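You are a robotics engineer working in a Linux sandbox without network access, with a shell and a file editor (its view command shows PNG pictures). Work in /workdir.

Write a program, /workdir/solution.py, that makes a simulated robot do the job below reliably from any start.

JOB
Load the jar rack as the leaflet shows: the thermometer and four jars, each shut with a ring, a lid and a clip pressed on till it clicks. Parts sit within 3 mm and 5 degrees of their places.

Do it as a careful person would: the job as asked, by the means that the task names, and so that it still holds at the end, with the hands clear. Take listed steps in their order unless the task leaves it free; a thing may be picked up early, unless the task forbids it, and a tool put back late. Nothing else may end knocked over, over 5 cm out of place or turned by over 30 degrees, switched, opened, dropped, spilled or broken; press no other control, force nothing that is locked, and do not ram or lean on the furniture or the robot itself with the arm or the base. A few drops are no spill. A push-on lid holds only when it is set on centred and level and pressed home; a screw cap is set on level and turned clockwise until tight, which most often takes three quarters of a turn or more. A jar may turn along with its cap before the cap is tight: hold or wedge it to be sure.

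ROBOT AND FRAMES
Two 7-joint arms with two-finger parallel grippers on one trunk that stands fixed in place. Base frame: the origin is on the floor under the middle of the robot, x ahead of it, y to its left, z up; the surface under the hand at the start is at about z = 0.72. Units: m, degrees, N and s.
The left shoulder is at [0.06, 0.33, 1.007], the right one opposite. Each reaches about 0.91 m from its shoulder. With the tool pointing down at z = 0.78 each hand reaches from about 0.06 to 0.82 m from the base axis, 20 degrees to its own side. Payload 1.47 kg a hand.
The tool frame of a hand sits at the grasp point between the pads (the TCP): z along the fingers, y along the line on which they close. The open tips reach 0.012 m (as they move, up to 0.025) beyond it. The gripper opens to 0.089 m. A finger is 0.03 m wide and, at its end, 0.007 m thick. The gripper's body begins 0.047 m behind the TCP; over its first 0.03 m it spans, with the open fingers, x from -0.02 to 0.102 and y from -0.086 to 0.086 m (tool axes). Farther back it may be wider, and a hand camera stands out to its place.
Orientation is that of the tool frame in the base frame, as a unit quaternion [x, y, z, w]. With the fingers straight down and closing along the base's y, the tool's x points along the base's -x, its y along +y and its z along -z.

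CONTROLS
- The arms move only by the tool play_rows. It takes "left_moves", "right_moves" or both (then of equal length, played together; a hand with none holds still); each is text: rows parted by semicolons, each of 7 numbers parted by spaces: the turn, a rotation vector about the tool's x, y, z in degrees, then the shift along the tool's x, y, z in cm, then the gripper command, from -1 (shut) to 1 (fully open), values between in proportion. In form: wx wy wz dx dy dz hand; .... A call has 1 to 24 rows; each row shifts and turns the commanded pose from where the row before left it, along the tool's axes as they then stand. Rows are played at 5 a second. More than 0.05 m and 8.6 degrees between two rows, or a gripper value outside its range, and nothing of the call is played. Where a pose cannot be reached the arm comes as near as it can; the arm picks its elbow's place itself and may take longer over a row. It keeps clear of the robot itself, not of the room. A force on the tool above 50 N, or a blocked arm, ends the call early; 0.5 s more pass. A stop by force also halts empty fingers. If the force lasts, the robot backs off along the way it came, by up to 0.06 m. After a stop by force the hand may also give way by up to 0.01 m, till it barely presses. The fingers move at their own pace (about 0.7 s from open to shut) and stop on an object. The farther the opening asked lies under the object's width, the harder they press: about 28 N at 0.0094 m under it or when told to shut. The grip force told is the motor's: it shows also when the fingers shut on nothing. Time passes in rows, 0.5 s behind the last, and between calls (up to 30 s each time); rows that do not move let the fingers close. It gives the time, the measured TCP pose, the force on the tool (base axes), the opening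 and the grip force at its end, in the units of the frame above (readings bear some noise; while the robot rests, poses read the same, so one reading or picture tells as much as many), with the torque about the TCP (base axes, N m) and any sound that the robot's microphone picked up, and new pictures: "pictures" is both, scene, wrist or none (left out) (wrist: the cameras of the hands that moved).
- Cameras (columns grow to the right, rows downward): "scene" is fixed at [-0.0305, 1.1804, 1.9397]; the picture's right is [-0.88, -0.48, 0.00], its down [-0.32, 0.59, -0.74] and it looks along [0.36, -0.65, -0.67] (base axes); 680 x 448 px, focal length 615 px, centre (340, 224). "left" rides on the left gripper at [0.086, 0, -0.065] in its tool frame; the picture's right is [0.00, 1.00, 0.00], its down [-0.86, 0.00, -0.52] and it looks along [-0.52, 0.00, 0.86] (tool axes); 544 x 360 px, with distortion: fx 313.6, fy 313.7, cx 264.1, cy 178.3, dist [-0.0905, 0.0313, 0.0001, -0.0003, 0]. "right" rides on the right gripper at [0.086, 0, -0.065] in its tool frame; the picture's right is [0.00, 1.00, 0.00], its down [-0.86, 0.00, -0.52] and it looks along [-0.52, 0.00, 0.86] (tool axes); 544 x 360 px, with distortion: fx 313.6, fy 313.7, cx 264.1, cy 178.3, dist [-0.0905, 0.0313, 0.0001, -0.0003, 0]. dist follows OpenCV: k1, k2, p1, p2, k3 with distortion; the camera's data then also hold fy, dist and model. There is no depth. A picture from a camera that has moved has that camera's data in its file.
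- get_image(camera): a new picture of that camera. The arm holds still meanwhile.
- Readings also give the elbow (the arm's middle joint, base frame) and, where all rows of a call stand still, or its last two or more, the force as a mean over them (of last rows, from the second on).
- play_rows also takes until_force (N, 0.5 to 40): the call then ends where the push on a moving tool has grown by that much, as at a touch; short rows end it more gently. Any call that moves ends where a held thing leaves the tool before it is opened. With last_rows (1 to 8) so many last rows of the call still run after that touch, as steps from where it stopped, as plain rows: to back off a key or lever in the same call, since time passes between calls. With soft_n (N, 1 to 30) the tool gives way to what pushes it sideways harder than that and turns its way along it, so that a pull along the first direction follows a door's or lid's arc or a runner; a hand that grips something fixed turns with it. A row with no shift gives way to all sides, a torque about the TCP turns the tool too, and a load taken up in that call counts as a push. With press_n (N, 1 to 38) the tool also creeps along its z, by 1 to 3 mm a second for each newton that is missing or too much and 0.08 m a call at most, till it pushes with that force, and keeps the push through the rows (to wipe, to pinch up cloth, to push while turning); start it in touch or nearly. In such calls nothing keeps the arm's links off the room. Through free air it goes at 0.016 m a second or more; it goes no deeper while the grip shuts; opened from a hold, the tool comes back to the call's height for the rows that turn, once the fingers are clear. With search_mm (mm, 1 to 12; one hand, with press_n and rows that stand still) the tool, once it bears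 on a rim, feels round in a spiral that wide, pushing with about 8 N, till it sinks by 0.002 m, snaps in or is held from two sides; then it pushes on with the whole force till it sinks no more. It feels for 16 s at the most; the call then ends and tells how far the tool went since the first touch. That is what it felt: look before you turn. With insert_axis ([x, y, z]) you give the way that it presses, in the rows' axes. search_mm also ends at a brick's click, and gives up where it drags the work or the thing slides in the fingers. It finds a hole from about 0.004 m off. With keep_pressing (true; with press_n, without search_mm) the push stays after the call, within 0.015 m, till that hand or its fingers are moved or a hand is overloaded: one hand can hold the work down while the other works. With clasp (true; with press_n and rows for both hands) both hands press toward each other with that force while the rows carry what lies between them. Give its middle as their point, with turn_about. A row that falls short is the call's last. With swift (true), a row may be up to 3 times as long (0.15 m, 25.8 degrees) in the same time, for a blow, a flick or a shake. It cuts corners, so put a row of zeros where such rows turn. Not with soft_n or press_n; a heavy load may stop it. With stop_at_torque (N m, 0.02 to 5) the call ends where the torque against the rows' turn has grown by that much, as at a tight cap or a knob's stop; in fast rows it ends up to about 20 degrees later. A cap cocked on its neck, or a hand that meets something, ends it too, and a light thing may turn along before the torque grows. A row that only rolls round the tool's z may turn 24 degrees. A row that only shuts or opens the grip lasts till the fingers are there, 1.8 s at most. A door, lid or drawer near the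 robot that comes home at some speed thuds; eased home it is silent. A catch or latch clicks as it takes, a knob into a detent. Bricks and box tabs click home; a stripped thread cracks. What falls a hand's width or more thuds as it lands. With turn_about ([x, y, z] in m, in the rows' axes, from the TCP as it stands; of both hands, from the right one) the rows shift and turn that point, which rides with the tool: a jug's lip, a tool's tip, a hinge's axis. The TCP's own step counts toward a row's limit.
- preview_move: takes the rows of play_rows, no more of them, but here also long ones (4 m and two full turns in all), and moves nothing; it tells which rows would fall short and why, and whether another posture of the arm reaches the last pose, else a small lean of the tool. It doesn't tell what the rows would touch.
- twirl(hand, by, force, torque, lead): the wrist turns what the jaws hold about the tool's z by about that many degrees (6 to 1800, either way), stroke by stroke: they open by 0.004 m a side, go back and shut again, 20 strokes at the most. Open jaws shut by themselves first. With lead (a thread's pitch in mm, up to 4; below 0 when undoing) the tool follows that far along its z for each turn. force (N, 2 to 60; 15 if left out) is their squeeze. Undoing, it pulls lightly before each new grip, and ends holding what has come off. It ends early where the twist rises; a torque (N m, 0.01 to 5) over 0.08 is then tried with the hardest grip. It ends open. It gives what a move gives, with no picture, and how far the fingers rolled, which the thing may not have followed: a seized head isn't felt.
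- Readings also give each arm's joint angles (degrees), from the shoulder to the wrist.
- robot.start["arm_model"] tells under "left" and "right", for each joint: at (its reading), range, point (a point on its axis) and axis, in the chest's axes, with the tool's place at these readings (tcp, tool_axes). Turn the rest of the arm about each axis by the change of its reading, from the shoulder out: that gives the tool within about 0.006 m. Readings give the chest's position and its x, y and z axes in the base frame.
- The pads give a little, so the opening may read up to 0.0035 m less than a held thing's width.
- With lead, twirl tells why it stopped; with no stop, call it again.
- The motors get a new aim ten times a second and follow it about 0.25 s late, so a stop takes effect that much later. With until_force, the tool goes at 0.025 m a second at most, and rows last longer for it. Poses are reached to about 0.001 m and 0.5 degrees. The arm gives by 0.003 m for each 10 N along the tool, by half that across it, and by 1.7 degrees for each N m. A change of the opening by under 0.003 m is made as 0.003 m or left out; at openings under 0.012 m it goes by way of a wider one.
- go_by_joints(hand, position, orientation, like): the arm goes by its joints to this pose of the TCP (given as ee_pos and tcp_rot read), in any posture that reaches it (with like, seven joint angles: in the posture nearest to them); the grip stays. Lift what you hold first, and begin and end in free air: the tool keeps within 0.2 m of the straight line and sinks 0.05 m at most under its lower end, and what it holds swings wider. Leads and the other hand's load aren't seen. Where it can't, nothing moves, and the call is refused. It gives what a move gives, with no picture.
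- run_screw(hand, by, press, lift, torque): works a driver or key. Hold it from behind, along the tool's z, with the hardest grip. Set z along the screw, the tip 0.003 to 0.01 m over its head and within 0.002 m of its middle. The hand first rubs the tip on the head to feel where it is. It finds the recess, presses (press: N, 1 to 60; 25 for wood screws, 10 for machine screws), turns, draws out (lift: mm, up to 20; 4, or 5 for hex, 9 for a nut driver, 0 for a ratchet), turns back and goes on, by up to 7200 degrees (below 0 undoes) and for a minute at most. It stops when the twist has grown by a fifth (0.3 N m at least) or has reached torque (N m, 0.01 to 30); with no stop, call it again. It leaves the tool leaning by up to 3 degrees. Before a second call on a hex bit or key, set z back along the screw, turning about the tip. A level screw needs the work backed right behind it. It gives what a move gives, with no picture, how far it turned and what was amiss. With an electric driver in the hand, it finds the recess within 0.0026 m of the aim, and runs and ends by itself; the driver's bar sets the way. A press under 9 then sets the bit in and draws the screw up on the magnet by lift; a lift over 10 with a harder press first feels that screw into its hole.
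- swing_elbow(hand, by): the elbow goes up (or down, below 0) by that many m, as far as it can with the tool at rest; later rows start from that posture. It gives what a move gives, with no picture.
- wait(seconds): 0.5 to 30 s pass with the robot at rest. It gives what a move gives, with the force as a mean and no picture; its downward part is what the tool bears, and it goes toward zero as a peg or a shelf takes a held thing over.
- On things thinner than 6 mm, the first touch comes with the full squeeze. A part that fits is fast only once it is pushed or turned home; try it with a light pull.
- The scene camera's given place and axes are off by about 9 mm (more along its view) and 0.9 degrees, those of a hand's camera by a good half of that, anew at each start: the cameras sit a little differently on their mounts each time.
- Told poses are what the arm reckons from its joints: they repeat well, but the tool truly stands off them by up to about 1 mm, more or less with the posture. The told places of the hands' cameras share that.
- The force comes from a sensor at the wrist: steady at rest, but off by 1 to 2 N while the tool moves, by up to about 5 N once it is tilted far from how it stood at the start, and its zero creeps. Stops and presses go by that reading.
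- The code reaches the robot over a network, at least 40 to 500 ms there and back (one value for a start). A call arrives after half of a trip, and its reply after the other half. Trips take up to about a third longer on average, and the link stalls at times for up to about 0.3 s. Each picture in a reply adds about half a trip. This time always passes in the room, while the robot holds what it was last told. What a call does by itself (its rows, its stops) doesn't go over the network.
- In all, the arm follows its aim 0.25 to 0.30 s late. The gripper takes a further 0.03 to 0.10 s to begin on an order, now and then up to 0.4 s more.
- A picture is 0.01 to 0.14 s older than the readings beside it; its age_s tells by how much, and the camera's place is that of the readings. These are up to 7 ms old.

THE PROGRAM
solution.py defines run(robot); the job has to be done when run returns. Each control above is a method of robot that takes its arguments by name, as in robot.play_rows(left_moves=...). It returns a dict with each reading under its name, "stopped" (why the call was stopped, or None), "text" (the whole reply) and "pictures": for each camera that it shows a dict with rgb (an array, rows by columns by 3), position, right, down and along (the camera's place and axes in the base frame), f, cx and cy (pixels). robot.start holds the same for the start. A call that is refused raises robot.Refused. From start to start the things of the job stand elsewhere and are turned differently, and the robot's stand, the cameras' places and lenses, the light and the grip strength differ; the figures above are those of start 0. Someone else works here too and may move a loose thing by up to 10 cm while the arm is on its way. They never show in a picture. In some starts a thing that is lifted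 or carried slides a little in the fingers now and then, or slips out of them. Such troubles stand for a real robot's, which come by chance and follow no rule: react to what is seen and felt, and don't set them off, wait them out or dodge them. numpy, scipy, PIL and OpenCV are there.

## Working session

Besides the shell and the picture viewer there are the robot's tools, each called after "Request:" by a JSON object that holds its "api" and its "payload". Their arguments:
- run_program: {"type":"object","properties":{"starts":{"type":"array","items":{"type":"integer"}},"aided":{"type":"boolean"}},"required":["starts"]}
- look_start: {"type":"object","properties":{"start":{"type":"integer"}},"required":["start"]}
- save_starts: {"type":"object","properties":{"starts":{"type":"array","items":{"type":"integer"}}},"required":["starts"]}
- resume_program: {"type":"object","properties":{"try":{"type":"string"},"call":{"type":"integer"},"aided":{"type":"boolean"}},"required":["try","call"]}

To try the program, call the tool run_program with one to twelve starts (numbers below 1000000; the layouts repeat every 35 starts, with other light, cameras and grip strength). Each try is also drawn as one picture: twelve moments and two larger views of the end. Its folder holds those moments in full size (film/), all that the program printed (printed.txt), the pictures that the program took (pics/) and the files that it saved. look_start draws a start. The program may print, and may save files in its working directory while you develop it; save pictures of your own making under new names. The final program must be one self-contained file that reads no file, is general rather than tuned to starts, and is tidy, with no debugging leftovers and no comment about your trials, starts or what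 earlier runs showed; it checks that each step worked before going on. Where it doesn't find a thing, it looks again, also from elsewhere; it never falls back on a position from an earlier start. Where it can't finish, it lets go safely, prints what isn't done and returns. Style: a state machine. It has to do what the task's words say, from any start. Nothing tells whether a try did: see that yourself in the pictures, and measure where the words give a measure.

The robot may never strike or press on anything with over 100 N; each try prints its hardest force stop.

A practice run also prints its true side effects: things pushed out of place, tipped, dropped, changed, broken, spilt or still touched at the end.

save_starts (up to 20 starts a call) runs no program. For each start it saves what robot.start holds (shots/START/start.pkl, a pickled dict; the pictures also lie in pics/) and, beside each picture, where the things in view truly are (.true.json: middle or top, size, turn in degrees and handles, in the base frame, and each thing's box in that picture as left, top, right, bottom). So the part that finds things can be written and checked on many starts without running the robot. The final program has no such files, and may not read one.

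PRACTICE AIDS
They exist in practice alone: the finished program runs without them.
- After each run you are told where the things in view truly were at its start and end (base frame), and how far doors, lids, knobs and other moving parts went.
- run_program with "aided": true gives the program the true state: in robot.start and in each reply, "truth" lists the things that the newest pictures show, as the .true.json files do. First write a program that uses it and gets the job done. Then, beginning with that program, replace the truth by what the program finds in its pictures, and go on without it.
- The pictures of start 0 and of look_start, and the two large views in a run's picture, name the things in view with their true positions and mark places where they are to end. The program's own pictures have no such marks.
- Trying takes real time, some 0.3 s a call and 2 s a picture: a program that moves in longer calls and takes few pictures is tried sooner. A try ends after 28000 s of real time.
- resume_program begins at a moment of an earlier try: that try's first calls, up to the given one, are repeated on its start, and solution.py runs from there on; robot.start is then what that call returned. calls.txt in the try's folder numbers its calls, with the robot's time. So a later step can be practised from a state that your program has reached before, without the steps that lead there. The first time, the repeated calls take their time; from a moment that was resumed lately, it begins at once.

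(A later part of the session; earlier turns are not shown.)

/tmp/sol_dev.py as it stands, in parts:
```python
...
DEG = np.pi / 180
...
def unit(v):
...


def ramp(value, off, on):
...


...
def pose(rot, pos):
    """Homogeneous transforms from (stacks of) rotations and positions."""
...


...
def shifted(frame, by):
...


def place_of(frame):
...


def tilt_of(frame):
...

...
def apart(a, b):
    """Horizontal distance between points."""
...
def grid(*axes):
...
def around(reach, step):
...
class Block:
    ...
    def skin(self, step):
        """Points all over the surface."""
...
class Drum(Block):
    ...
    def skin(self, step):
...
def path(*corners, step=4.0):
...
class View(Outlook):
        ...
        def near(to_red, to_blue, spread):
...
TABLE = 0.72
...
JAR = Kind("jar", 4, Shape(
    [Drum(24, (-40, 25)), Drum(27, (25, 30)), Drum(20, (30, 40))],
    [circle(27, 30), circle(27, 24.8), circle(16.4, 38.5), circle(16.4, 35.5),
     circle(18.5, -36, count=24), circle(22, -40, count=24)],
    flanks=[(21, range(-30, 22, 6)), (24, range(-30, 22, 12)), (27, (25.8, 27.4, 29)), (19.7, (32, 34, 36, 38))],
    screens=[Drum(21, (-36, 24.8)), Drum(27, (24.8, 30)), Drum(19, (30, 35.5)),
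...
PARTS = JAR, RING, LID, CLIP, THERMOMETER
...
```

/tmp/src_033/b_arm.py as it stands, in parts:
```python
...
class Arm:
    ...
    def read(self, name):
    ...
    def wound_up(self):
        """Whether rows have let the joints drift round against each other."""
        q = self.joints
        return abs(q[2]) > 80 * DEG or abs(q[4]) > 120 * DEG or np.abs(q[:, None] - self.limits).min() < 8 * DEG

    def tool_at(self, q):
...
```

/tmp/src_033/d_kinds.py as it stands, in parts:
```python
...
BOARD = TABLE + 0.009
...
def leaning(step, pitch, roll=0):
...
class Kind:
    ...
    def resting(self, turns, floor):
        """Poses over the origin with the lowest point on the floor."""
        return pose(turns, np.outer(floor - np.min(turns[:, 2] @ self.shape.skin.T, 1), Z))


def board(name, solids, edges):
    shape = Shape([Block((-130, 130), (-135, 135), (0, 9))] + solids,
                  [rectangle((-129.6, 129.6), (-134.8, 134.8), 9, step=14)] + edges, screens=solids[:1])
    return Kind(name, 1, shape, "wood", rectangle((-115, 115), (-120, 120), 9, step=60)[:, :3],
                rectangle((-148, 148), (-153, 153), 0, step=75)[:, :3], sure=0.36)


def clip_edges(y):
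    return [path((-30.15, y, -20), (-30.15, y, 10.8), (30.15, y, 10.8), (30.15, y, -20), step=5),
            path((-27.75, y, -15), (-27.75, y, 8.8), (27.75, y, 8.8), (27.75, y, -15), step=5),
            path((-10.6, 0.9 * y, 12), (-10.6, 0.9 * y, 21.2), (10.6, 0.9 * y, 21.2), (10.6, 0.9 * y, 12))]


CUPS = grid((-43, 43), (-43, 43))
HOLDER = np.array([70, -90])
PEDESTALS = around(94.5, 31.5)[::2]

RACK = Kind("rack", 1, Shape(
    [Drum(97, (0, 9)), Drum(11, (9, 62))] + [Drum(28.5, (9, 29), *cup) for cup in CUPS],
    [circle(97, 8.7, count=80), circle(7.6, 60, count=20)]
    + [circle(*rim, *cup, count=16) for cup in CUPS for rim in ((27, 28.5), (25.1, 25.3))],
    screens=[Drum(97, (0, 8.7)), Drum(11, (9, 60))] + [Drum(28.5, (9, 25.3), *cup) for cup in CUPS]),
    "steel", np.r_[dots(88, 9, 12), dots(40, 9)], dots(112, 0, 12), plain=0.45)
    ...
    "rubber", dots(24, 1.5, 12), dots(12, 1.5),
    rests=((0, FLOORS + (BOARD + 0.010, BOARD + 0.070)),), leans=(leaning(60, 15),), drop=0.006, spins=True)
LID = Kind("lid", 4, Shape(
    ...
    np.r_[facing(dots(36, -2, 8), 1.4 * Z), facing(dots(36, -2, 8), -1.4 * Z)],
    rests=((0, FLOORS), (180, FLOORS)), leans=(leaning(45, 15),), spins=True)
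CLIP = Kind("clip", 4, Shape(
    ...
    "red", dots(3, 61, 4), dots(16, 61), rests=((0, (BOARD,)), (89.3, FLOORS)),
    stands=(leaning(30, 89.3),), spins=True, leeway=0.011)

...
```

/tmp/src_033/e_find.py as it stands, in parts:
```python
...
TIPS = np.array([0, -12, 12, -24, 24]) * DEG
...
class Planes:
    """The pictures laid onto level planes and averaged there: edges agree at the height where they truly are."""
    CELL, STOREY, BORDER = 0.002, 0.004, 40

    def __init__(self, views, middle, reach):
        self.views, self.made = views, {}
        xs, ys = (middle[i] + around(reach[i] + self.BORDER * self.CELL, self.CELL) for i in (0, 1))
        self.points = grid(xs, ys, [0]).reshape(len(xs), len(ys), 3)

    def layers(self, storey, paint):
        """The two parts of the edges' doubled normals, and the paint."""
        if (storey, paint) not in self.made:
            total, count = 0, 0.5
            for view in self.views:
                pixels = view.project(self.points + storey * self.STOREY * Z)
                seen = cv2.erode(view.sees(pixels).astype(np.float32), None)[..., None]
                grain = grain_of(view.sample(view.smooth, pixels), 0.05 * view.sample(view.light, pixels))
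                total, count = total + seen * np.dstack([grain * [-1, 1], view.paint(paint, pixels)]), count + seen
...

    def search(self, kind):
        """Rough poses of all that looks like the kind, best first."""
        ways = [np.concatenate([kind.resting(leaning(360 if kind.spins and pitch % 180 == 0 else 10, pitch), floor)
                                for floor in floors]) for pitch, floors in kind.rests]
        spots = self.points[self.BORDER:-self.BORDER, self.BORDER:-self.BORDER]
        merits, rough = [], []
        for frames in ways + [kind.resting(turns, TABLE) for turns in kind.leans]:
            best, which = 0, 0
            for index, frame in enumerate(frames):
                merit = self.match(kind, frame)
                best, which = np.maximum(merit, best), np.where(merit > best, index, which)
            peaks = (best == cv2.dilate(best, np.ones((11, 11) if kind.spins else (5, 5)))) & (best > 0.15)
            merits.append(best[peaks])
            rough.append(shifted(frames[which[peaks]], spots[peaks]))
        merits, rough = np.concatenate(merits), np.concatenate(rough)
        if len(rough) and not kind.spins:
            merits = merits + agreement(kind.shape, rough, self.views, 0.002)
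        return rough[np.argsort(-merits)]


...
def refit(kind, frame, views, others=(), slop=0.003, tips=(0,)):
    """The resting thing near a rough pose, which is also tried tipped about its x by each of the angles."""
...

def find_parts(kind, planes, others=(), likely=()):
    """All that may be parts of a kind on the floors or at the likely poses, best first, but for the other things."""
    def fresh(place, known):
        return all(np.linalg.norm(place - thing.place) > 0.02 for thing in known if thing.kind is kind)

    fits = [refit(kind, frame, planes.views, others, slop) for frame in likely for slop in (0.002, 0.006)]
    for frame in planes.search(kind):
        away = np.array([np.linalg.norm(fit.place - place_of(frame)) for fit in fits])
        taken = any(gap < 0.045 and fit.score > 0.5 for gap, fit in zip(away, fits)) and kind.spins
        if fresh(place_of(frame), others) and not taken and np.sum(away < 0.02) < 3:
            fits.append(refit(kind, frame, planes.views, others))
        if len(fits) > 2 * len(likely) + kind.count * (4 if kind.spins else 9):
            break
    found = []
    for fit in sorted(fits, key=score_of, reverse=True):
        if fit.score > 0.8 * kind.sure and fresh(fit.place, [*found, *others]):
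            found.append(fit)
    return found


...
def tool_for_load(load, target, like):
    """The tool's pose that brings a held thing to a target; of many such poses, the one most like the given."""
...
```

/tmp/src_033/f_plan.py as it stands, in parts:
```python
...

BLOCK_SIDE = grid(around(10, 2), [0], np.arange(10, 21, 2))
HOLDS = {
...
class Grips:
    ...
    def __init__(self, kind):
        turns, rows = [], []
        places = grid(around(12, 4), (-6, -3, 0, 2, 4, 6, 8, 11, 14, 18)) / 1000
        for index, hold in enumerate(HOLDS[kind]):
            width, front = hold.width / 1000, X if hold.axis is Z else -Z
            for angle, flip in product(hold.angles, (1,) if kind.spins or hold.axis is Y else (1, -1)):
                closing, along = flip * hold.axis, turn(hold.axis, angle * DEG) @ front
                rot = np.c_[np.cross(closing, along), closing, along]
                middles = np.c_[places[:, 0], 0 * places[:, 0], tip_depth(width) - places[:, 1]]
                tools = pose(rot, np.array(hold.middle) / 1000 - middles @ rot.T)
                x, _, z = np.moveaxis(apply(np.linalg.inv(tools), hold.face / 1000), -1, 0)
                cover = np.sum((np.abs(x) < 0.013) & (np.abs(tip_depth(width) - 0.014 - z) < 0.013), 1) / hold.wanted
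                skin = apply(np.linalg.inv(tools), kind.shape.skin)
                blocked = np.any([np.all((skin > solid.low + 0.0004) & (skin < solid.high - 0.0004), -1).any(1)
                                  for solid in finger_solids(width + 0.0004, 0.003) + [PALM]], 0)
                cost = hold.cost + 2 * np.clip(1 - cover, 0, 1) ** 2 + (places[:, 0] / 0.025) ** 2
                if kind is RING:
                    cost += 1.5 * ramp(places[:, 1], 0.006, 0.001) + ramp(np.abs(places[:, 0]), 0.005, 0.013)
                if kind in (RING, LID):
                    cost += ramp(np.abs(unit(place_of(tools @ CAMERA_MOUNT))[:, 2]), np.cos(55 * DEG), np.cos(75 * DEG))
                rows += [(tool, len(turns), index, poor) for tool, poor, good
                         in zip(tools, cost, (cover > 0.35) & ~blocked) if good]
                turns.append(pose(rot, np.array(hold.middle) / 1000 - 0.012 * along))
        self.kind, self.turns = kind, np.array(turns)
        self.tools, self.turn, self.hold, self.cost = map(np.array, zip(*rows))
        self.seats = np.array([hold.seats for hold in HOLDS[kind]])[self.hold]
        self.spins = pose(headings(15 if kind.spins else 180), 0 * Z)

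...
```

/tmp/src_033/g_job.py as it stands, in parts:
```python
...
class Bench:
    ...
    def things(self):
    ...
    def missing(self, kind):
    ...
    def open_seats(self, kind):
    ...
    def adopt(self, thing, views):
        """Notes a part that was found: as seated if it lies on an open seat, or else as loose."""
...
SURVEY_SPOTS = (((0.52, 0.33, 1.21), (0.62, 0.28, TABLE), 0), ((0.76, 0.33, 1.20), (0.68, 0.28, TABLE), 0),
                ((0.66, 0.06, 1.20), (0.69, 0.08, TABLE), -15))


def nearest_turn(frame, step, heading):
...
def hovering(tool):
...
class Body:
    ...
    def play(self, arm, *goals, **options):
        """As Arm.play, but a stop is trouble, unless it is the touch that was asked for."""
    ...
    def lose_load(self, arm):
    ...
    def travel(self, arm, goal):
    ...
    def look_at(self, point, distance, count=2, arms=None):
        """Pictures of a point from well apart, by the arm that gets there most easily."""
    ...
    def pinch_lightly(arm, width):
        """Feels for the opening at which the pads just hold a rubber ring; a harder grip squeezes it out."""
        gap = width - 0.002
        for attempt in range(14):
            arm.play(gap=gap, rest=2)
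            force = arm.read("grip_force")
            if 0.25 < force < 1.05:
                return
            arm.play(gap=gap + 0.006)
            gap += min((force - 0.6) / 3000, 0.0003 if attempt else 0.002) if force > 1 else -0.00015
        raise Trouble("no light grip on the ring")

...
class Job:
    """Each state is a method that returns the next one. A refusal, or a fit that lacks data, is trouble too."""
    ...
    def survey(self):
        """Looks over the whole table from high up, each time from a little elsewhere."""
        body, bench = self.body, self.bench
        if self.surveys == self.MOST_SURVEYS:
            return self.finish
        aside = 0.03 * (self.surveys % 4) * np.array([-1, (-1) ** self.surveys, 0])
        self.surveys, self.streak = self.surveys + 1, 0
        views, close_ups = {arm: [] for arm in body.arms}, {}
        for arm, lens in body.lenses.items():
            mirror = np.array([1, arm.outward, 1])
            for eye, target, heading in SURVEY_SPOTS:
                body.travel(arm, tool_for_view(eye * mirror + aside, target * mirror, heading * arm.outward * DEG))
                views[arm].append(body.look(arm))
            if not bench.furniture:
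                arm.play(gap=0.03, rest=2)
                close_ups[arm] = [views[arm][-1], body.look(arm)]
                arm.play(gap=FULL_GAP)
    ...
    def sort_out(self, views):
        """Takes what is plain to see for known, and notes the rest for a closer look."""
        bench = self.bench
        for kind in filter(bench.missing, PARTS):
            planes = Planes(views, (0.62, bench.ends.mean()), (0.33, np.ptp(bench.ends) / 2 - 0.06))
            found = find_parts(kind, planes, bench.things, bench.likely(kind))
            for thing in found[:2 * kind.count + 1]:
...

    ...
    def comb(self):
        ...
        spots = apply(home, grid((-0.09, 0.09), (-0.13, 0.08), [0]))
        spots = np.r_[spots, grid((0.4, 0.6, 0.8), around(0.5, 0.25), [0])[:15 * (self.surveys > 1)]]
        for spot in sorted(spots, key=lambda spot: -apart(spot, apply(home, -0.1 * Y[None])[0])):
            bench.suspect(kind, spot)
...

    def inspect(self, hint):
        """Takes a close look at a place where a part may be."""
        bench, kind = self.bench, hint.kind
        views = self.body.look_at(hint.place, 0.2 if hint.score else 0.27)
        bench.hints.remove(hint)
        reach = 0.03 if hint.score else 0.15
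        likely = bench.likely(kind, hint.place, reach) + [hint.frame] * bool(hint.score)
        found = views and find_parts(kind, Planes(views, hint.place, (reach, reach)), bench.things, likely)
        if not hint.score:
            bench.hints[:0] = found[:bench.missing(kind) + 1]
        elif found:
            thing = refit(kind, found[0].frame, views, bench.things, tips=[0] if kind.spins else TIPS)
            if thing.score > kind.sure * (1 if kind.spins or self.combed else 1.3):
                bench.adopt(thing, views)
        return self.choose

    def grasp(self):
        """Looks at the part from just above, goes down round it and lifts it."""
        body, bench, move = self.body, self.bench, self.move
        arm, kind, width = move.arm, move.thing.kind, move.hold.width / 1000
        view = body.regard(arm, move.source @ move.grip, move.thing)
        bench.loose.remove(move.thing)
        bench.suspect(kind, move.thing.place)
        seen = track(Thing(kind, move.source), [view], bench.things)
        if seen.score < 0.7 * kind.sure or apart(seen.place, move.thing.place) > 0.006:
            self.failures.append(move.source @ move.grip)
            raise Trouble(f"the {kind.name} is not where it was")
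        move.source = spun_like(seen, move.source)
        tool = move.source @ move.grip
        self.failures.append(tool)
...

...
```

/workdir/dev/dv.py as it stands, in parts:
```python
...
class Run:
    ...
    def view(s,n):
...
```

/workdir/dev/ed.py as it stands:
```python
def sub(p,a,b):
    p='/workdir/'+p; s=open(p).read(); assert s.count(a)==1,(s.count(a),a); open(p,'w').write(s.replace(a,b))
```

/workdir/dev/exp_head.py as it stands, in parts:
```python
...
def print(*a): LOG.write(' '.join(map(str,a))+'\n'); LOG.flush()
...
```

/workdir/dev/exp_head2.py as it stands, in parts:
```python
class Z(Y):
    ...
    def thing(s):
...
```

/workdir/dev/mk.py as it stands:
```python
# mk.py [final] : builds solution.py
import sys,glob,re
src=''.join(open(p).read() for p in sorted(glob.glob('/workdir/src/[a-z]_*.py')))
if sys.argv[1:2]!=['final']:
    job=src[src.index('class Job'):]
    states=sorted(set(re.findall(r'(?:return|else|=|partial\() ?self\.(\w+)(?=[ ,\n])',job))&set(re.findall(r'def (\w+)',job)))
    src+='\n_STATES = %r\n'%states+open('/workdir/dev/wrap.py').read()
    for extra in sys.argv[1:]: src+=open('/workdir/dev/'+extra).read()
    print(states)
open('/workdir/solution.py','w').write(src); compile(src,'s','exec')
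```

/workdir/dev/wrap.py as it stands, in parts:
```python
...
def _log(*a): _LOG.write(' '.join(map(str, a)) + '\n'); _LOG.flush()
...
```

```bash
cd /workdir; ls -l --time-style=+%H:%M runs/033_*/film.png | awk '{print $6,$7}'; python - <<'E'
import sys; sys.path.insert(0,'dev')
from ed import sub
sub('src/f_plan.py','''                    cost += 1.5 * ramp(places[:, 1], 0.006, 0.001) + ramp(np.abs(places[:, 0]), 0.005, 0.013)
''','''                    cost += 400 * np.abs(places[:, 1] - RING_DEPTH) + ramp(np.abs(places[:, 0]), 0.005, 0.013)
''')
sub('src/f_plan.py','''BLOCK_SIDE = grid(''','''RING_DEPTH = 0.004
BLOCK_SIDE = grid(''')
sub('src/g_job.py','''            if 0.25 < force < 1.05:''','''            if 0.25 < force < 0.85:''')
sub('src/g_job.py','''gap += min((force - 0.6) / 3000, 0.0003 if attempt else 0.002) if force > 1 else -0.00015''','''gap += min((force - 0.5) / 3000, 0.0003 if attempt else 0.002) if force > 0.5 else -0.00015''')
sub('src/b_arm.py','''        """Whether rows have let the joints drift round against each other."""
        q = self.joints
        return abs(q[2]) > 80 * DEG or abs(q[4]) > 120 * DEG or np.abs(q[:, None] - self.limits).min() < 8 * DEG
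''','''        """Whether rows have let the joints drift round against each other, or have flipped the wrist."""
        q = self.joints
        return (abs(q[2]) > 80 * DEG or abs(q[4]) > (70 if q[5] < 0 and self.aim[2, 2] < -0.2 else 120) * DEG
                or np.abs(q[:, None] - self.limits).min() < 8 * DEG)
''')
sub('src/g_job.py','''                ((0.66, 0.06, 1.20), (0.69, 0.08, TABLE), -15))
''','''                ((0.66, 0.06, 1.20), (0.69, 0.08, TABLE), -15))
NEAR_SPOTS = (((0.50, 0.40, 1.20), (0.34, 0.36, TABLE), 0), ((0.46, 0.08, 1.20), (0.33, 0.10, TABLE), 0))
''')
sub('src/g_job.py','''        """Looks over the whole table from high up, each time from a little elsewhere."""''',
'''        """Looks over the table from high up. Repeats look from a little elsewhere, and at the near edge too."""''')
sub('src/g_job.py','''            for eye, target, heading in SURVEY_SPOTS:''','''            for eye, target, heading in NEAR_SPOTS * bool(bench.furniture) + SURVEY_SPOTS:''')
sub('src/g_job.py','''        bench = self.bench
        for kind in filter(bench.missing, PARTS):
            planes = Planes(views, (0.62, bench.ends.mean()), (0.33, np.ptp(bench.ends) / 2 - 0.06))
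''','''        bench, depth = self.bench, np.array([0.29 if self.surveys == 1 else 0.17, 0.95])
        for kind in filter(bench.missing, PARTS):
            planes = Planes(views, (depth.mean(), bench.ends.mean()), (np.ptp(depth) / 2, np.ptp(bench.ends) / 2 - 0.06))
''')
sub('src/g_job.py','''        spots = np.r_[spots, grid((0.4, 0.6, 0.8), around(0.5, 0.25), [0])[:15 * (self.surveys > 1)]]
''','''        if self.surveys > 1:
            spots = np.r_[spots, grid((0.3, 0.55, 0.8), around(0.5, 0.25), [0])]
''')
E
python - <<'E'
import re
for i,l in enumerate(''.join(open('/workdir/src/'+f).read() for f in ('b_arm.py','e_find.py','f_plan.py','g_job.py')).split('\n')):
    if len(l)>120: print(len(l),l)
E
dev/ll 033_start88 155 178 150; sed -n 126,129p runs/033_start88/calls.txt; dev/par.sh dev/t10.py rW | cut -c20-
```

```text
00:00 runs/033_start56/film.png
00:00 runs/033_start63/film.png
00:00 runs/033_start64/film.png
00:00 runs/033_start67/film.png
00:00 runs/033_start68/film.png
00:00 runs/033_start70/film.png
00:00 runs/033_start74/film.png
00:00 runs/033_start83/film.png
00:00 runs/033_start85/film.png
00:00 runs/033_start88/film.png
00:00 runs/033_start90/film.png
00:00 runs/033_start92/film.png
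121             planes = Planes(views, (depth.mean(), bench.ends.mean()), (np.ptp(depth) / 2, np.ptp(bench.ends) / 2 - 0.06))
VERIFY #126
 #128 look left [66 58 -18 66 -43 80 121]
 jar 0.80 (588.7 -43.0 769.0) t0.0
 jar 0.81 (588.4 -43.4 769.1) t0.7
COMB #128
INSPECT #128
 #130 look left [26 29 -7 89 -4 74 74]
 #132 look left [23 -2 -12 137 13 39 121]
INSPECT #132
 #134 look left [18 29 -7 95 4 43 76]
 #136 look left [25 31 2 94 -34 40 9]
INSPECT #136
 #138 look left [0 35 6 85 -15 51 -24]
 #140 look left [-10 36 -1 81 13 54 20]
INSPECT #140
 #142 look left [-6 14 2 112 0 53 -3]
 #144 look left [-14 4 -6 131 25 42 33]
SURVEY #144
126 341.1 s play_rows
127 342.5 s play_rows
128 342.7 s get_image
129 346.0 s play_rows
 4s ring l0:-7>-7[0,18] l0:14>14[-4,18] l0:0>0[0,18] l0:0>0[0,18]
 4s ring l0:0>0[0,18] l0:0>0[0,18] l0:0>0[0,18] l0:0>0[0,18]
 3s ring r0:28>28[-12,18] r0:21>21[-8,18] r0:7>7[4,18] r0:7>7[0,18]
 4s ring r0:7>7[0,18] l0:0>0[0,18] l0:0>0[0,18] l0:0>0[0,18]
 4s ring l0:0>0[0,18] l0:0>0[0,18] l0:0>0[0,18] l0:0>0[0,18]
 4s ring l0:0>0[0,18] l0:0>0[0,18] l0:0>0[0,18] l0:0>0[0,18]
 3s ring r0:14>14[-4,18] r0:14>14[-4,18] r0:-7>-7[0,18] r0:7>7[0,18]
 4s ring r0:7>7[0,18] r0:7>7[0,18] r0:7>7[-4,18] r0:7>7[-4,18]
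 4s ring l0:-7>-7[0,18] l0:0>0[0,18] l0:0>0[0,18] l0:0>0[0,18]
 4s ring l0:0>0[0,18] l0:0>0[0,18] l0:0>0[0,18] l0:0>0[0,18]
 4s ring l0:7>7[4,18] l0:0>0[0,18] l0:0>0[0,18] l0:0>0[0,18]
 4s ring r0:7>7[0,18] l0:0>0[0,18] l0:0>0[0,18] l0:0>0[0,18]
 4s ring r0:0>0[0,18] l0:0>0[0,18] l0:0>0[0,18] l0:0>0[0,18]
 5s ring l0:0>0[0,18] l0:0>0[0,18] l0:0>0[0,18] l0:0>0[0,18]
 4s ring l0:7>7[0,18] r0:7>7[0,18] l0:7>7[0,18] l0:0>0[0,18]
```

```bash
cd /workdir; python - <<'E'
import sys; sys.path.insert(0,'dev')
from ed import sub
sub('src/g_job.py','''        bench, depth = self.bench, np.array([0.29 if self.surveys == 1 else 0.17, 0.95])
        for kind in filter(bench.missing, PARTS):
            planes = Planes(views, (depth.mean(), bench.ends.mean()), (np.ptp(depth) / 2, np.ptp(bench.ends) / 2 - 0.06))
''','''        bench = self.bench
        area = np.array([(0.29 if self.surveys == 1 else 0.17, 0.95), bench.ends + (0.06, -0.06)])
        for kind in filter(bench.missing, PARTS):
            planes = Planes(views, area.mean(1), np.ptp(area, axis=1) / 2)
''')
E
cat > dev/jarsonly.py <<'E'


_ch = Job.choose
def _choose(self):
    return self.finish if self.bench.due is not JAR or self.surveys > 2 else _ch(self)
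_choose.__name__ = 'choose'; Job.choose = _choose
E
python dev/mkres.py 88 "674,-34,1;588,-43,1;665,51,1"; python dev/mk.py resume.py jarsonly.py
```

```text
['carry', 'choose', 'comb', 'finish', 'grasp', 'hand_over', 'inspect', 'press_home', 'put', 'recover', 'sort_out', 'survey', 'verify']
```

Request:
{"api": "resume_program", "payload": {"try": "033_start88", "call": 127}}

```text
start 88: the program ran to its end; ended at 611 s after 95 calls; force stops 0; side effects: none; picture: runs/035_start88/film.png
truly, at the start (base frame, m): jar rack middle [0.626, 0.004, 0.751], turned 6.0 degrees; cherry jar middle [0.631, 0.392, 0.769], turned 90.0 degrees; rubber sealing ring middle [0.537, 0.375, 0.74], turned -90.0 degrees; glass jar lid middle [0.577, -0.172, 0.737], turned -90.0 degrees; cherry jar middle [0.622, 0.28, 0.769], turned -90.0 degrees; rubber sealing ring middle [0.537, 0.312, 0.74], turned -90.0 degrees; glass jar lid middle [0.474, -0.275, 0.733], turned 28.0 degrees; cherry jar middle [0.813, 0.353, 0.746], turned 88.0 degrees; rubber sealing ring middle [0.537, 0.249, 0.74], turned -90.0 degrees; glass jar lid middle [0.71, -0.166, 0.737], turned -55.0 degrees; cherry jar middle [0.707, 0.28, 0.769], turned -90.0 degrees; rubber sealing ring middle [0.537, 0.186, 0.74], turned -90.0 degrees; glass jar lid middle [0.606, -0.252, 0.737], turned 111.0 degrees; preserving thermometer middle [0.692, 0.19, 0.798], turned -90.0 degrees; spring clip middle [0.485, -0.344, 0.734], turned -135.0 degrees; spring clip middle [0.608, -0.401, 0.735], turned 164.0 degrees
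truly, at the end (base frame, m): jar rack middle [0.626, 0.004, 0.751], turned 6.0 degrees; cherry jar middle [0.58, 0.042, 0.769], turned -164.0 degrees; rubber sealing ring middle [0.537, 0.375, 0.74], turned -90.0 degrees; glass jar lid middle [0.577, -0.172, 0.737], turned -90.0 degrees; cherry jar middle [0.674, -0.034, 0.769], turned -105.0 degrees; rubber sealing ring middle [0.537, 0.312, 0.74], turned -90.0 degrees; glass jar lid middle [0.474, -0.275, 0.733], turned 28.0 degrees; cherry jar middle [0.588, -0.043, 0.769], turned 150.0 degrees; rubber sealing ring middle [0.537, 0.249, 0.74], turned -90.0 degrees; glass jar lid middle [0.71, -0.166, 0.737], turned -55.0 degrees; cherry jar middle [0.665, 0.051, 0.769], turned 133.0 degrees; rubber sealing ring middle [0.537, 0.186, 0.74], turned -90.0 degrees; glass jar lid middle [0.606, -0.252, 0.737], turned 111.0 degrees; preserving thermometer middle [0.692, 0.19, 0.798], turned -90.0 degrees; spring clip middle [0.485, -0.344, 0.734], turned -135.0 degrees; spring clip middle [0.608, -0.401, 0.735], turned 164.0 degrees
Not done: ring, lid, clip, thermometer.
```

```bash
cd /workdir; n=$(grep -n "^SURVEY" runs/035_start88/log.txt | sed -n 2p | cut -d: -f1); dev/ll 035_start88 $n $((n+90)) 140 | grep -v "^ jar 0...* t[0-9.]*$" | head -70
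```

```text
SURVEY #51
 #53 look left [13 -39 -15 131 -8 72 2]
 #55 look left [20 -24 24 119 -7 72 42]
 #57 look left [14 -43 -9 151 -16 26 16]
 #59 look left [20 9 -19 93 6 53 0]
 #61 look left [36 2 -5 107 -25 39 29]
 #64 look right [-2 -36 -14 128 2 73 -11]
 #66 look right [5 -36 27 128 8 68 28]
 #68 look right [6 -44 -10 152 9 26 -9]
 #70 look right [9 9 -15 93 15 55 -8]
 #72 look right [23 -4 1 116 -12 30 18]
 rack 0.46 (626.1 3.2 720.0) t0.0 y95.3
 jar b 0.66 (622.2 279.2 720.0) t0.0 y-0.1
 lid b 0.64 (621.0 -260.8 720.0) t0.0 y-0.1
 leafl 0.76 (788.9 -45.3 720.0) t0.0 y-1.9
SORT_OUT #72
 find_parts jar 0.38 (200.8 -64.7 745.8) t87.3
 find_parts ring 0.76 (537.7 311.4 740.5) t0.0
 find_parts ring 0.76 (537.7 374.4 740.5) t0.0
 find_parts ring 0.71 (537.4 248.3 740.5) t0.0
 find_parts ring 0.66 (537.4 185.3 740.5) t0.0
 find_parts lid 0.49 (605.9 -252.6 737.0) t0.0
 find_parts lid 0.45 (710.0 -166.6 737.0) t0.0
 find_parts lid 0.43 (576.9 -172.5 737.0) t0.0
 find_parts lid 0.42 (474.1 -275.3 732.9) t10.7
 find_parts clip 0.40 (739.3 -279.4 735.0) t90.0 y94.5
 find_parts clip 0.40 (752.7 -373.8 735.0) t90.0 y-22.0
 find_parts clip 0.40 (607.4 -401.6 735.0) t90.0 y164.5
 find_parts clip 0.37 (483.5 -344.1 737.5) t120.7 y-136.1
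 find_parts clip 0.32 (218.4 -64.5 745.0) t163.6 y133.9
 find_parts therm 0.48 (692.6 189.5 798.0) t0.0
INSPECT #72
 #74 look right [39 -11 30 147 -5 52 64]
 #76 look right [31 -29 32 161 20 47 136]
 find_parts jar 0.40 (200.1 -66.8 743.0) t90.0
 refit jar 0.39 (200.1 -66.8 743.0) t90.0
 MOVE jar 0.39 (200.1 -66.8 743.0) t90.0 right hold 1 40>-50 seat 3 [579.3 42.1 769.] t0 held [-1.5 0. 15.6]
GRASP #76
 #78 look right [23 7 61 142 -37 70 156]
 #81 [194.6 -60.7 757.9] F [0. -0.2 -0.2] gap 60.3/61.00 0.10N 
 left 2.0 
 #82 [194.5 -61. 758.4] F [-0.4 -1.9 2.1] gap 47.6/38.50 23.80N 
CARRY #83
 #86 look right [27 48 36 84 -77 84 -52]
 load [-2.6 -0.1 15.6] change [-1. -0.1 0.] [-0. -0. 0.]
 rack 0.25 (625.9 2.8 720.0) t0.0 y95.5
PUT #86
 #87 [569.1 50.4 849.] F [-0.6 -0.4 -2.7] gap 47.6/38.50 23.40N 
 #88 [568.7 50.4 777.2] F [-0.4 0. -0.6] gap 47.2/38.50 23.40N !touch
 left -0.7 touch
VERIFY #91
 #93 look right [27 49 36 84 -78 84 -52]
FINISH #93
END
```

```bash
cd /workdir; cp -r src /tmp/src_035; python - <<'E'
import sys; sys.path.insert(0,'dev')
from ed import sub
sub('src/e_find.py','''    """The pictures laid onto level planes and averaged there: edges agree at the height where they truly are."""
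    CELL, STOREY, BORDER = 0.002, 0.004, 40

    def __init__(self, views, middle, reach):
        self.views, self.made = views, {}
''','''    """The pictures laid onto level planes and averaged there: edges agree at the height where they truly are.

    Parts are sought on their floors, and higher by each of the lifts.
    """
    CELL, STOREY, BORDER = 0.002, 0.004, 40

    def __init__(self, views, middle, reach, lifts=(0,)):
        self.views, self.lifts, self.made = views, lifts, {}
''')
sub('src/e_find.py','''        for frames in ways + [kind.resting(turns, TABLE) for turns in kind.leans]:
            best, which = 0, 0
''','''        for frames in ways + [kind.resting(turns, TABLE) for turns in kind.leans]:
            frames = np.concatenate([shifted(frames, lift * Z) for lift in self.lifts])
            best, which = 0, 0
''')
sub('src/g_job.py','''        """Takes a close look at a place where a part may be."""
        bench, kind = self.bench, hint.kind
''','''        """Takes a close look at a place where a part may be. On the rack, it may be propped at any height."""
        bench, kind, rack = self.bench, hint.kind, self.bench.furniture[RACK].place
''')
sub('src/g_job.py','''        if not hint.score:
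            bench.hints[:0] = found[:bench.missing(kind) + 1]
''','''        if not hint.score:
            if views and apart(hint.place, rack) < reach:
                planes = Planes(views, rack, (0.11, 0.11), np.arange(0.008, 0.03 if kind is JAR else 0.1, 0.008))
                found += find_parts(kind, planes, bench.things + found)
            bench.hints[:0] = sorted(found, key=score_of, reverse=True)[:bench.missing(kind) + 1]
''')
sub('src/g_job.py','''        if self.surveys > 1:
            spots = np.r_[spots, grid((0.3, 0.55, 0.8), around(0.5, 0.25), [0])]
''','''        if self.surveys > 1:
            spots = np.r_[spots, grid((0.3, 0.55, 0.8), around(0.5, 0.25), [0]), [bench.furniture[RACK].place]]
''')
sub('src/d_kinds.py','''leans=(leaning(60, 15),), drop''','''leans=[leaning(30, pitch) for pitch in (15, 35)],
    drop''')
sub('src/d_kinds.py','''leans=(leaning(45, 15),), spins=True)''','''leans=[leaning(30, pitch) for pitch in (15, 35, 160)], spins=True)''')
sub('src/d_kinds.py','''    stands=(leaning(30, 89.3),), spins=True''','''    leans=[leaning(10, pitch) for pitch in (15, 35, 55, 75, 105)], stands=(leaning(30, 89.3),), spins=True''')
E
cat > dev/drops.py <<'E'


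_carry = Job.carry
def _dcarry(self, tries=2):
    body, move = self.body, self.move; kind, arm = move.thing.kind, move.arm
    if 'plan' not in _S:
        rng = _S['rng'] = np.random.default_rng(int(1e5 * np.abs(arm.at).sum()) + int(body.robot.start['pictures']['left']['rgb'].sum()))
        _S['plan'] = {k: rng.integers(1, k.count + 1) for k, p in zip(PARTS, (.4, .4, .6, .8, 1)) if rng.random() < p}
        _log('  PLAN', {k.name: int(v) for k, v in _S['plan'].items()})
    if move.seat is not None and _S['plan'].get(kind) == len(self.bench.open_seats(kind)):
        del _S['plan'][kind]
        tool = hovering(tool_for_load(body.load, shifted(move.target, kind.drop * Z), move.target @ move.grip))
        back = unit((place_of(move.source) - place_of(move.target)) * (1, 1, 0)) * _S['rng'].uniform(0.008, 0.07)
        body.travel(arm, shifted(tool, back + 0.01 * Z))
        arm.play(gap=arm.read('finger_gap') + 0.008, rest=4)
        _log('  DROP', kind.name, 1000 * back)
        body.robot.get_image(camera=arm.side)
        body.lose_load(arm)
    return _carry(self, tries)
_dcarry.__name__ = 'carry'; Job.carry = _dcarry
Job.MOST_SURVEYS = 2; _MT = 13
E
python dev/mk.py drops.py; grep -n "RING = " -A4 src/d_kinds.py; awk 'length>120' src/*.py; cat dev/t2.py | head -30
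```

```text
['carry', 'choose', 'comb', 'finish', 'grasp', 'hand_over', 'inspect', 'press_home', 'put', 'recover', 'sort_out', 'survey', 'verify']
112:RING = Kind("ring", 4, Shape(
113-    [Drum(27, (-1.5, 1.5))], [circle(26.9, 1.4), circle(27, -1.5), circle(20.7, 1.4)]),
114-    "rubber", dots(24, 1.5, 12), dots(12, 1.5),
115-    rests=((0, FLOORS + (BOARD + 0.010, BOARD + 0.070)),), leans=[leaning(30, pitch) for pitch in (15, 35)],
116-    drop=0.006, spins=True)
    leans=[leaning(10, pitch) for pitch in (15, 35, 55, 75, 105)], stands=(leaning(30, 89.3),), spins=True, leeway=0.011)
from pv import *
kinds=[k for k in PARTS if k.name[0] in sys.argv[1]]
for s in map(int,sys.argv[3:]):
    V,F,T=calibrated(s); H=[v for v in V if v.tag==sys.argv[2]]; things=list(F); res={}
    for k in kinds:
        t0=time.time(); P=Planes(H,(.66,F[0].place[1]),(.3,.55)); found=find_parts(k,P,things); things+=found[:k.count]; res[k.name]=[(f.frame,f.score) for f in found]
        print(s,k.name[:5],'%.0fs'%(time.time()-t0),report(found[:k.count+2],T,k),flush=True)
    pickle.dump(res,open(f'/tmp/parts_{s}_{sys.argv[1]}{sys.argv[2]}.pkl','wb'))
```

```bash
cd /workdir; python - <<'E'
import sys; sys.path.insert(0,'dev')
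from ed import sub
sub('src/d_kinds.py','''    leans=[leaning(10, pitch) for pitch in (15, 35, 55, 75, 105)], stands=(leaning(30, 89.3),), spins=True, leeway=0.011)''','''    leans=[leaning(10, pitch) for pitch in (15, 35, 55, 75, 105)],
    stands=(leaning(30, 89.3),), spins=True, leeway=0.011)''')
E
time dev/par.sh dev/t2.py rlt high | cut -c1-150
```

```text
35 ring 4s 0.77/0.6/0 0.77/0.6/0 0.72/0.6/0 0.70/0.6/0
35 lid 5s 0.51/0.3/0 0.51/0.4/0 0.49/0.2/0 0.48/0.3/0
35 therm 7s 0.34/7.1/6 0.30/13.5/13
36 ring 4s 0.77/0.8/0 0.77/0.8/0 0.76/0.8/0 0.65/1.0/0
36 lid 5s 0.47/1.4/0 0.44/1.1/0 0.37/1.4/0 0.34/5.2/155
36 therm 6s 0.28/17.1/16
42 ring 4s 0.71/1.1/0 0.70/1.5/0 0.67/1.0/0 0.67/1.2/0
42 lid 5s 0.56/0.8/0 0.53/0.9/0 0.50/0.6/0 0.46/0.6/0
42 therm 6s 0.42/0.6/0
47 ring 3s 0.70/0.7/0 0.68/0.7/0 0.66/0.5/0 0.65/0.6/0
47 lid 4s 0.45/0.9/0 0.40/0.8/0 0.39/0.5/0 0.39/0.7/0
47 therm 7s 0.36/0.6/0
55 ring 3s 0.73/1.5/0 0.71/1.4/0 0.69/1.4/0 0.61/0.8/0
55 lid 4s 0.57/3.0/0 0.43/2.1/-1 0.33/0.9/0 0.33/1.3/0
55 therm 6s 0.30/13.6/13 0.30/17.3/17
60 ring 3s 0.78/1.2/0 0.78/1.1/0 0.76/1.4/0 0.49/8.1/12
60 lid 4s 0.51/0.4/0 0.51/0.3/0 0.49/0.5/0 0.48/0.4/0
60 therm 7s 0.30/14.3/13 0.24/14.6/12
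59 ring 4s 0.69/1.3/0 0.62/1.1/0 0.61/1.1/0 0.59/0.8/0
59 lid 5s 0.45/1.1/0 0.45/1.1/0 0.44/2.5/0 0.42/1.1/0
59 therm 7s 0.29/5.2/6 0.27/17.0/16
65 ring 4s 0.72/0.9/0 0.68/1.1/0 0.63/0.9/0 0.62/1.1/0
65 lid 4s 0.44/1.0/0 0.44/0.9/0 0.43/0.8/0 MISS[0.844, 0.242, 0.728] t0
65 therm 7s 0.33/17.9/17
43 ring 4s 0.72/0.8/0 0.72/0.6/0 0.68/0.5/0 0.67/0.6/0
43 lid 5s 0.48/0.2/0 0.48/0.2/0 0.45/0.3/0 0.45/0.3/0
43 therm 7s 0.38/0.5/0
46 ring 4s 0.76/0.8/0 0.75/1.0/0 0.71/1.3/0 0.67/0.5/0
46 lid 5s 0.44/1.0/0 0.44/0.9/0 0.43/0.9/0 0.34/1.2/0
46 therm 6s 0.36/14.7/14
52 ring 4s 0.76/0.5/0 0.74/0.6/0 0.71/0.7/0 0.70/0.6/0
52 lid 4s 0.40/0.7/0 0.38/0.8/0 0.29/4.6/156 0.25/0.7/0
52 therm 7s 0.37/0.1/0
53 ring 4s 0.77/0.8/0 0.74/0.7/0 0.72/0.8/0 0.70/0.7/0
53 lid 4s 0.49/1.4/0 0.47/0.6/0 0.44/0.4/0 0.44/0.2/0
53 therm 7s 0.40/0.4/0
57 ring 4s 0.79/0.7/0 0.70/0.6/0 0.67/0.6/0 0.60/0.7/0
57 lid 4s 0.42/1.9/-2 0.37/1.2/0 0.35/0.7/0 0.34/1.9/0
57 therm 7s 0.40/1.0/0
66 ring 4s 0.75/0.6/0 0.73/0.6/0 0.72/0.7/0 0.66/0.5/0
66 lid 5s 0.47/1.1/0 0.47/1.1/0 0.46/1.0/0 0.45/1.3/0
66 therm 7s 0.32/17.9/17 0.30/9.1/8
39 ring 3s 0.79/1.3/0 0.74/1.2/0 0.72/1.3/0 0.63/1.2/0
39 lid 4s 0.58/1.9/0 0.57/1.0/0 0.51/1.4/0 0.48/1.1/0
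39 therm 7s 0.29/8.4/9
real	1m59.973s
user	3m42.913s
sys	0m1.229s
```

```bash
cd /workdir; cp /tmp/src_035/d_kinds.py /tmp/src_035/e_find.py src/; python - <<'E'
import sys; sys.path.insert(0,'dev')
from ed import sub
sub('src/d_kinds.py','''        return pose(turns, np.outer(floor - np.min(turns[:, 2] @ self.shape.skin.T, 1), Z))
''','''        return pose(turns, np.outer(floor - np.min(turns[:, 2] @ self.shape.skin.T, 1), Z))

    @cached_property
    def lying(self):
        """Groups of poses over the origin in which it may lie on the table or the boards."""
        firm = [np.concatenate([self.resting(leaning(360 if self.spins and pitch % 180 == 0 else 10, pitch), floor)
                                for floor in floors]) for pitch, floors in self.rests]
        return firm + [self.resting(turns, TABLE) for turns in self.leans]

    @cached_property
    def caught(self):
        """Groups of poses over the origin in which it may be caught on the rack and on what stands there."""
        rolls, groups = (0,) if self.spins else (-30, 0, 30), []
        for pitch in range(0, 181, 20):
            step = 360 if self.spins and pitch % 180 == 0 else 12 if self.shape.size > 0.035 else 24
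            turns = np.concatenate([leaning(step, pitch, roll) for roll in rolls])
            groups.append(np.concatenate([self.resting(turns, BOARD + lift) for lift in np.arange(0, 0.09, 0.008)]))
        return groups
''')
sub('src/e_find.py','''    def search(self, kind):
        """Rough poses of all that looks like the kind, best first."""
        ways = [np.concatenate([kind.resting(leaning(360 if kind.spins and pitch % 180 == 0 else 10, pitch), floor)
                                for floor in floors]) for pitch, floors in kind.rests]
''','''    def search(self, kind, ways):
        """Rough poses of all that looks like the kind, turned and raised in one of the ways; best first."""
''')
sub('src/e_find.py','''        for frames in ways + [kind.resting(turns, TABLE) for turns in kind.leans]:
''','''        for frames in ways:
''')
sub('src/e_find.py','''def find_parts(kind, planes, others=(), likely=()):
    """All that may be parts of a kind on the floors or at the likely poses, best first, but for the other things."""
''','''def find_parts(kind, planes, ways, others, likely=()):
    """All that may be parts of a kind, in the ways or at the likely poses, best first, but for the other things."""
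''')
sub('src/e_find.py','planes.search(kind):','planes.search(kind, ways):')
sub('src/g_job.py','find_parts(kind, planes, bench.things, bench.likely(kind))','find_parts(kind, planes, kind.lying, bench.things, bench.likely(kind))')
s=open('src/g_job.py').read(); a=s.index('    def inspect(self'); b=s.index('    def grasp(self')
s=s[:a]+'''    def inspect(self, hint):
        """Takes a close look at a part that was glimpsed, and notes it if it is there."""
        bench, kind = self.bench, hint.kind
        if not hint.score:
            return partial(self.search, hint)
        views = self.body.look_at(hint.place, 0.2)
        bench.hints.remove(hint)
        likely = bench.likely(kind, hint.place, 0.03) + [hint.frame]
        found = views and find_parts(kind, Planes(views, hint.place, (0.03, 0.03)), kind.lying, bench.things, likely)
        if found:
            thing = refit(kind, found[0].frame, views, bench.things, tips=[0] if kind.spins else TIPS)
            if thing.score > kind.sure * (1 if kind.spins or self.combed else 1.3):
                bench.adopt(thing, views)
        return self.choose

    def search(self, hint, reach=0.15):
        """Looks round a place where a part may be, and on the rack if that is near."""
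        bench, kind, rack = self.bench, hint.kind, self.bench.furniture[RACK].place
        views = self.body.look_at(hint.place, 0.27)
        bench.hints.remove(hint)
        if views:
            likely = bench.likely(kind, hint.place, reach)
            found = find_parts(kind, Planes(views, hint.place, (reach, reach)), kind.lying, bench.things, likely)
            if apart(hint.place, rack) < reach:
                found += find_parts(kind, Planes(views, rack, (0.11, 0.11)), kind.caught, bench.things)
            bench.hints[:0] = sorted(found, key=score_of, reverse=True)[:bench.missing(kind) + 1]
        return self.choose

'''+s[b:]
open('src/g_job.py','w').write(s)
sub('dev/t2.py','find_parts(k,P,things)','find_parts(k,P,k.lying,things)')
E
awk 'length>120' src/*.py; dev/r <<'E'
for k in PARTS: print(k.name,k.shape.size.round(3),sum(map(len,k.lying)),sum(map(len,k.caught)))
r=Run('033_start88'); V=[r.view(90),r.view(92)]; T=r.things(92); rack=T[0].place
for k in PARTS:
    t0=time.time(); f=find_parts(k,Planes(V,rack,(.11,.11)),k.caught,T); print(k.name,'%.0fs'%(time.time()-t0),[('%.2f'%x.score,(1000*x.place).round(),round(tilt_of(x.frame)/DEG)) for x in f[:3]])
E
```

```text
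jar 0.046 146 2904
ring 0.027 10 1464
lid 0.028 12 1464
clip 0.036 432 10800
thermometer 0.069 73 2904
jar 8s []
ring 4s []
lid 5s []
clip 20s [('0.25', array([611.,  23., 754.]), 153)]
thermometer 5s [('0.25', array([635.,  68., 836.]), 17)]
```

```bash
cd /workdir; python dev/mk.py drops.py
```

```text
['carry', 'choose', 'comb', 'finish', 'grasp', 'hand_over', 'inspect', 'press_home', 'put', 'recover', 'search', 'sort_out', 'survey', 'verify']
```

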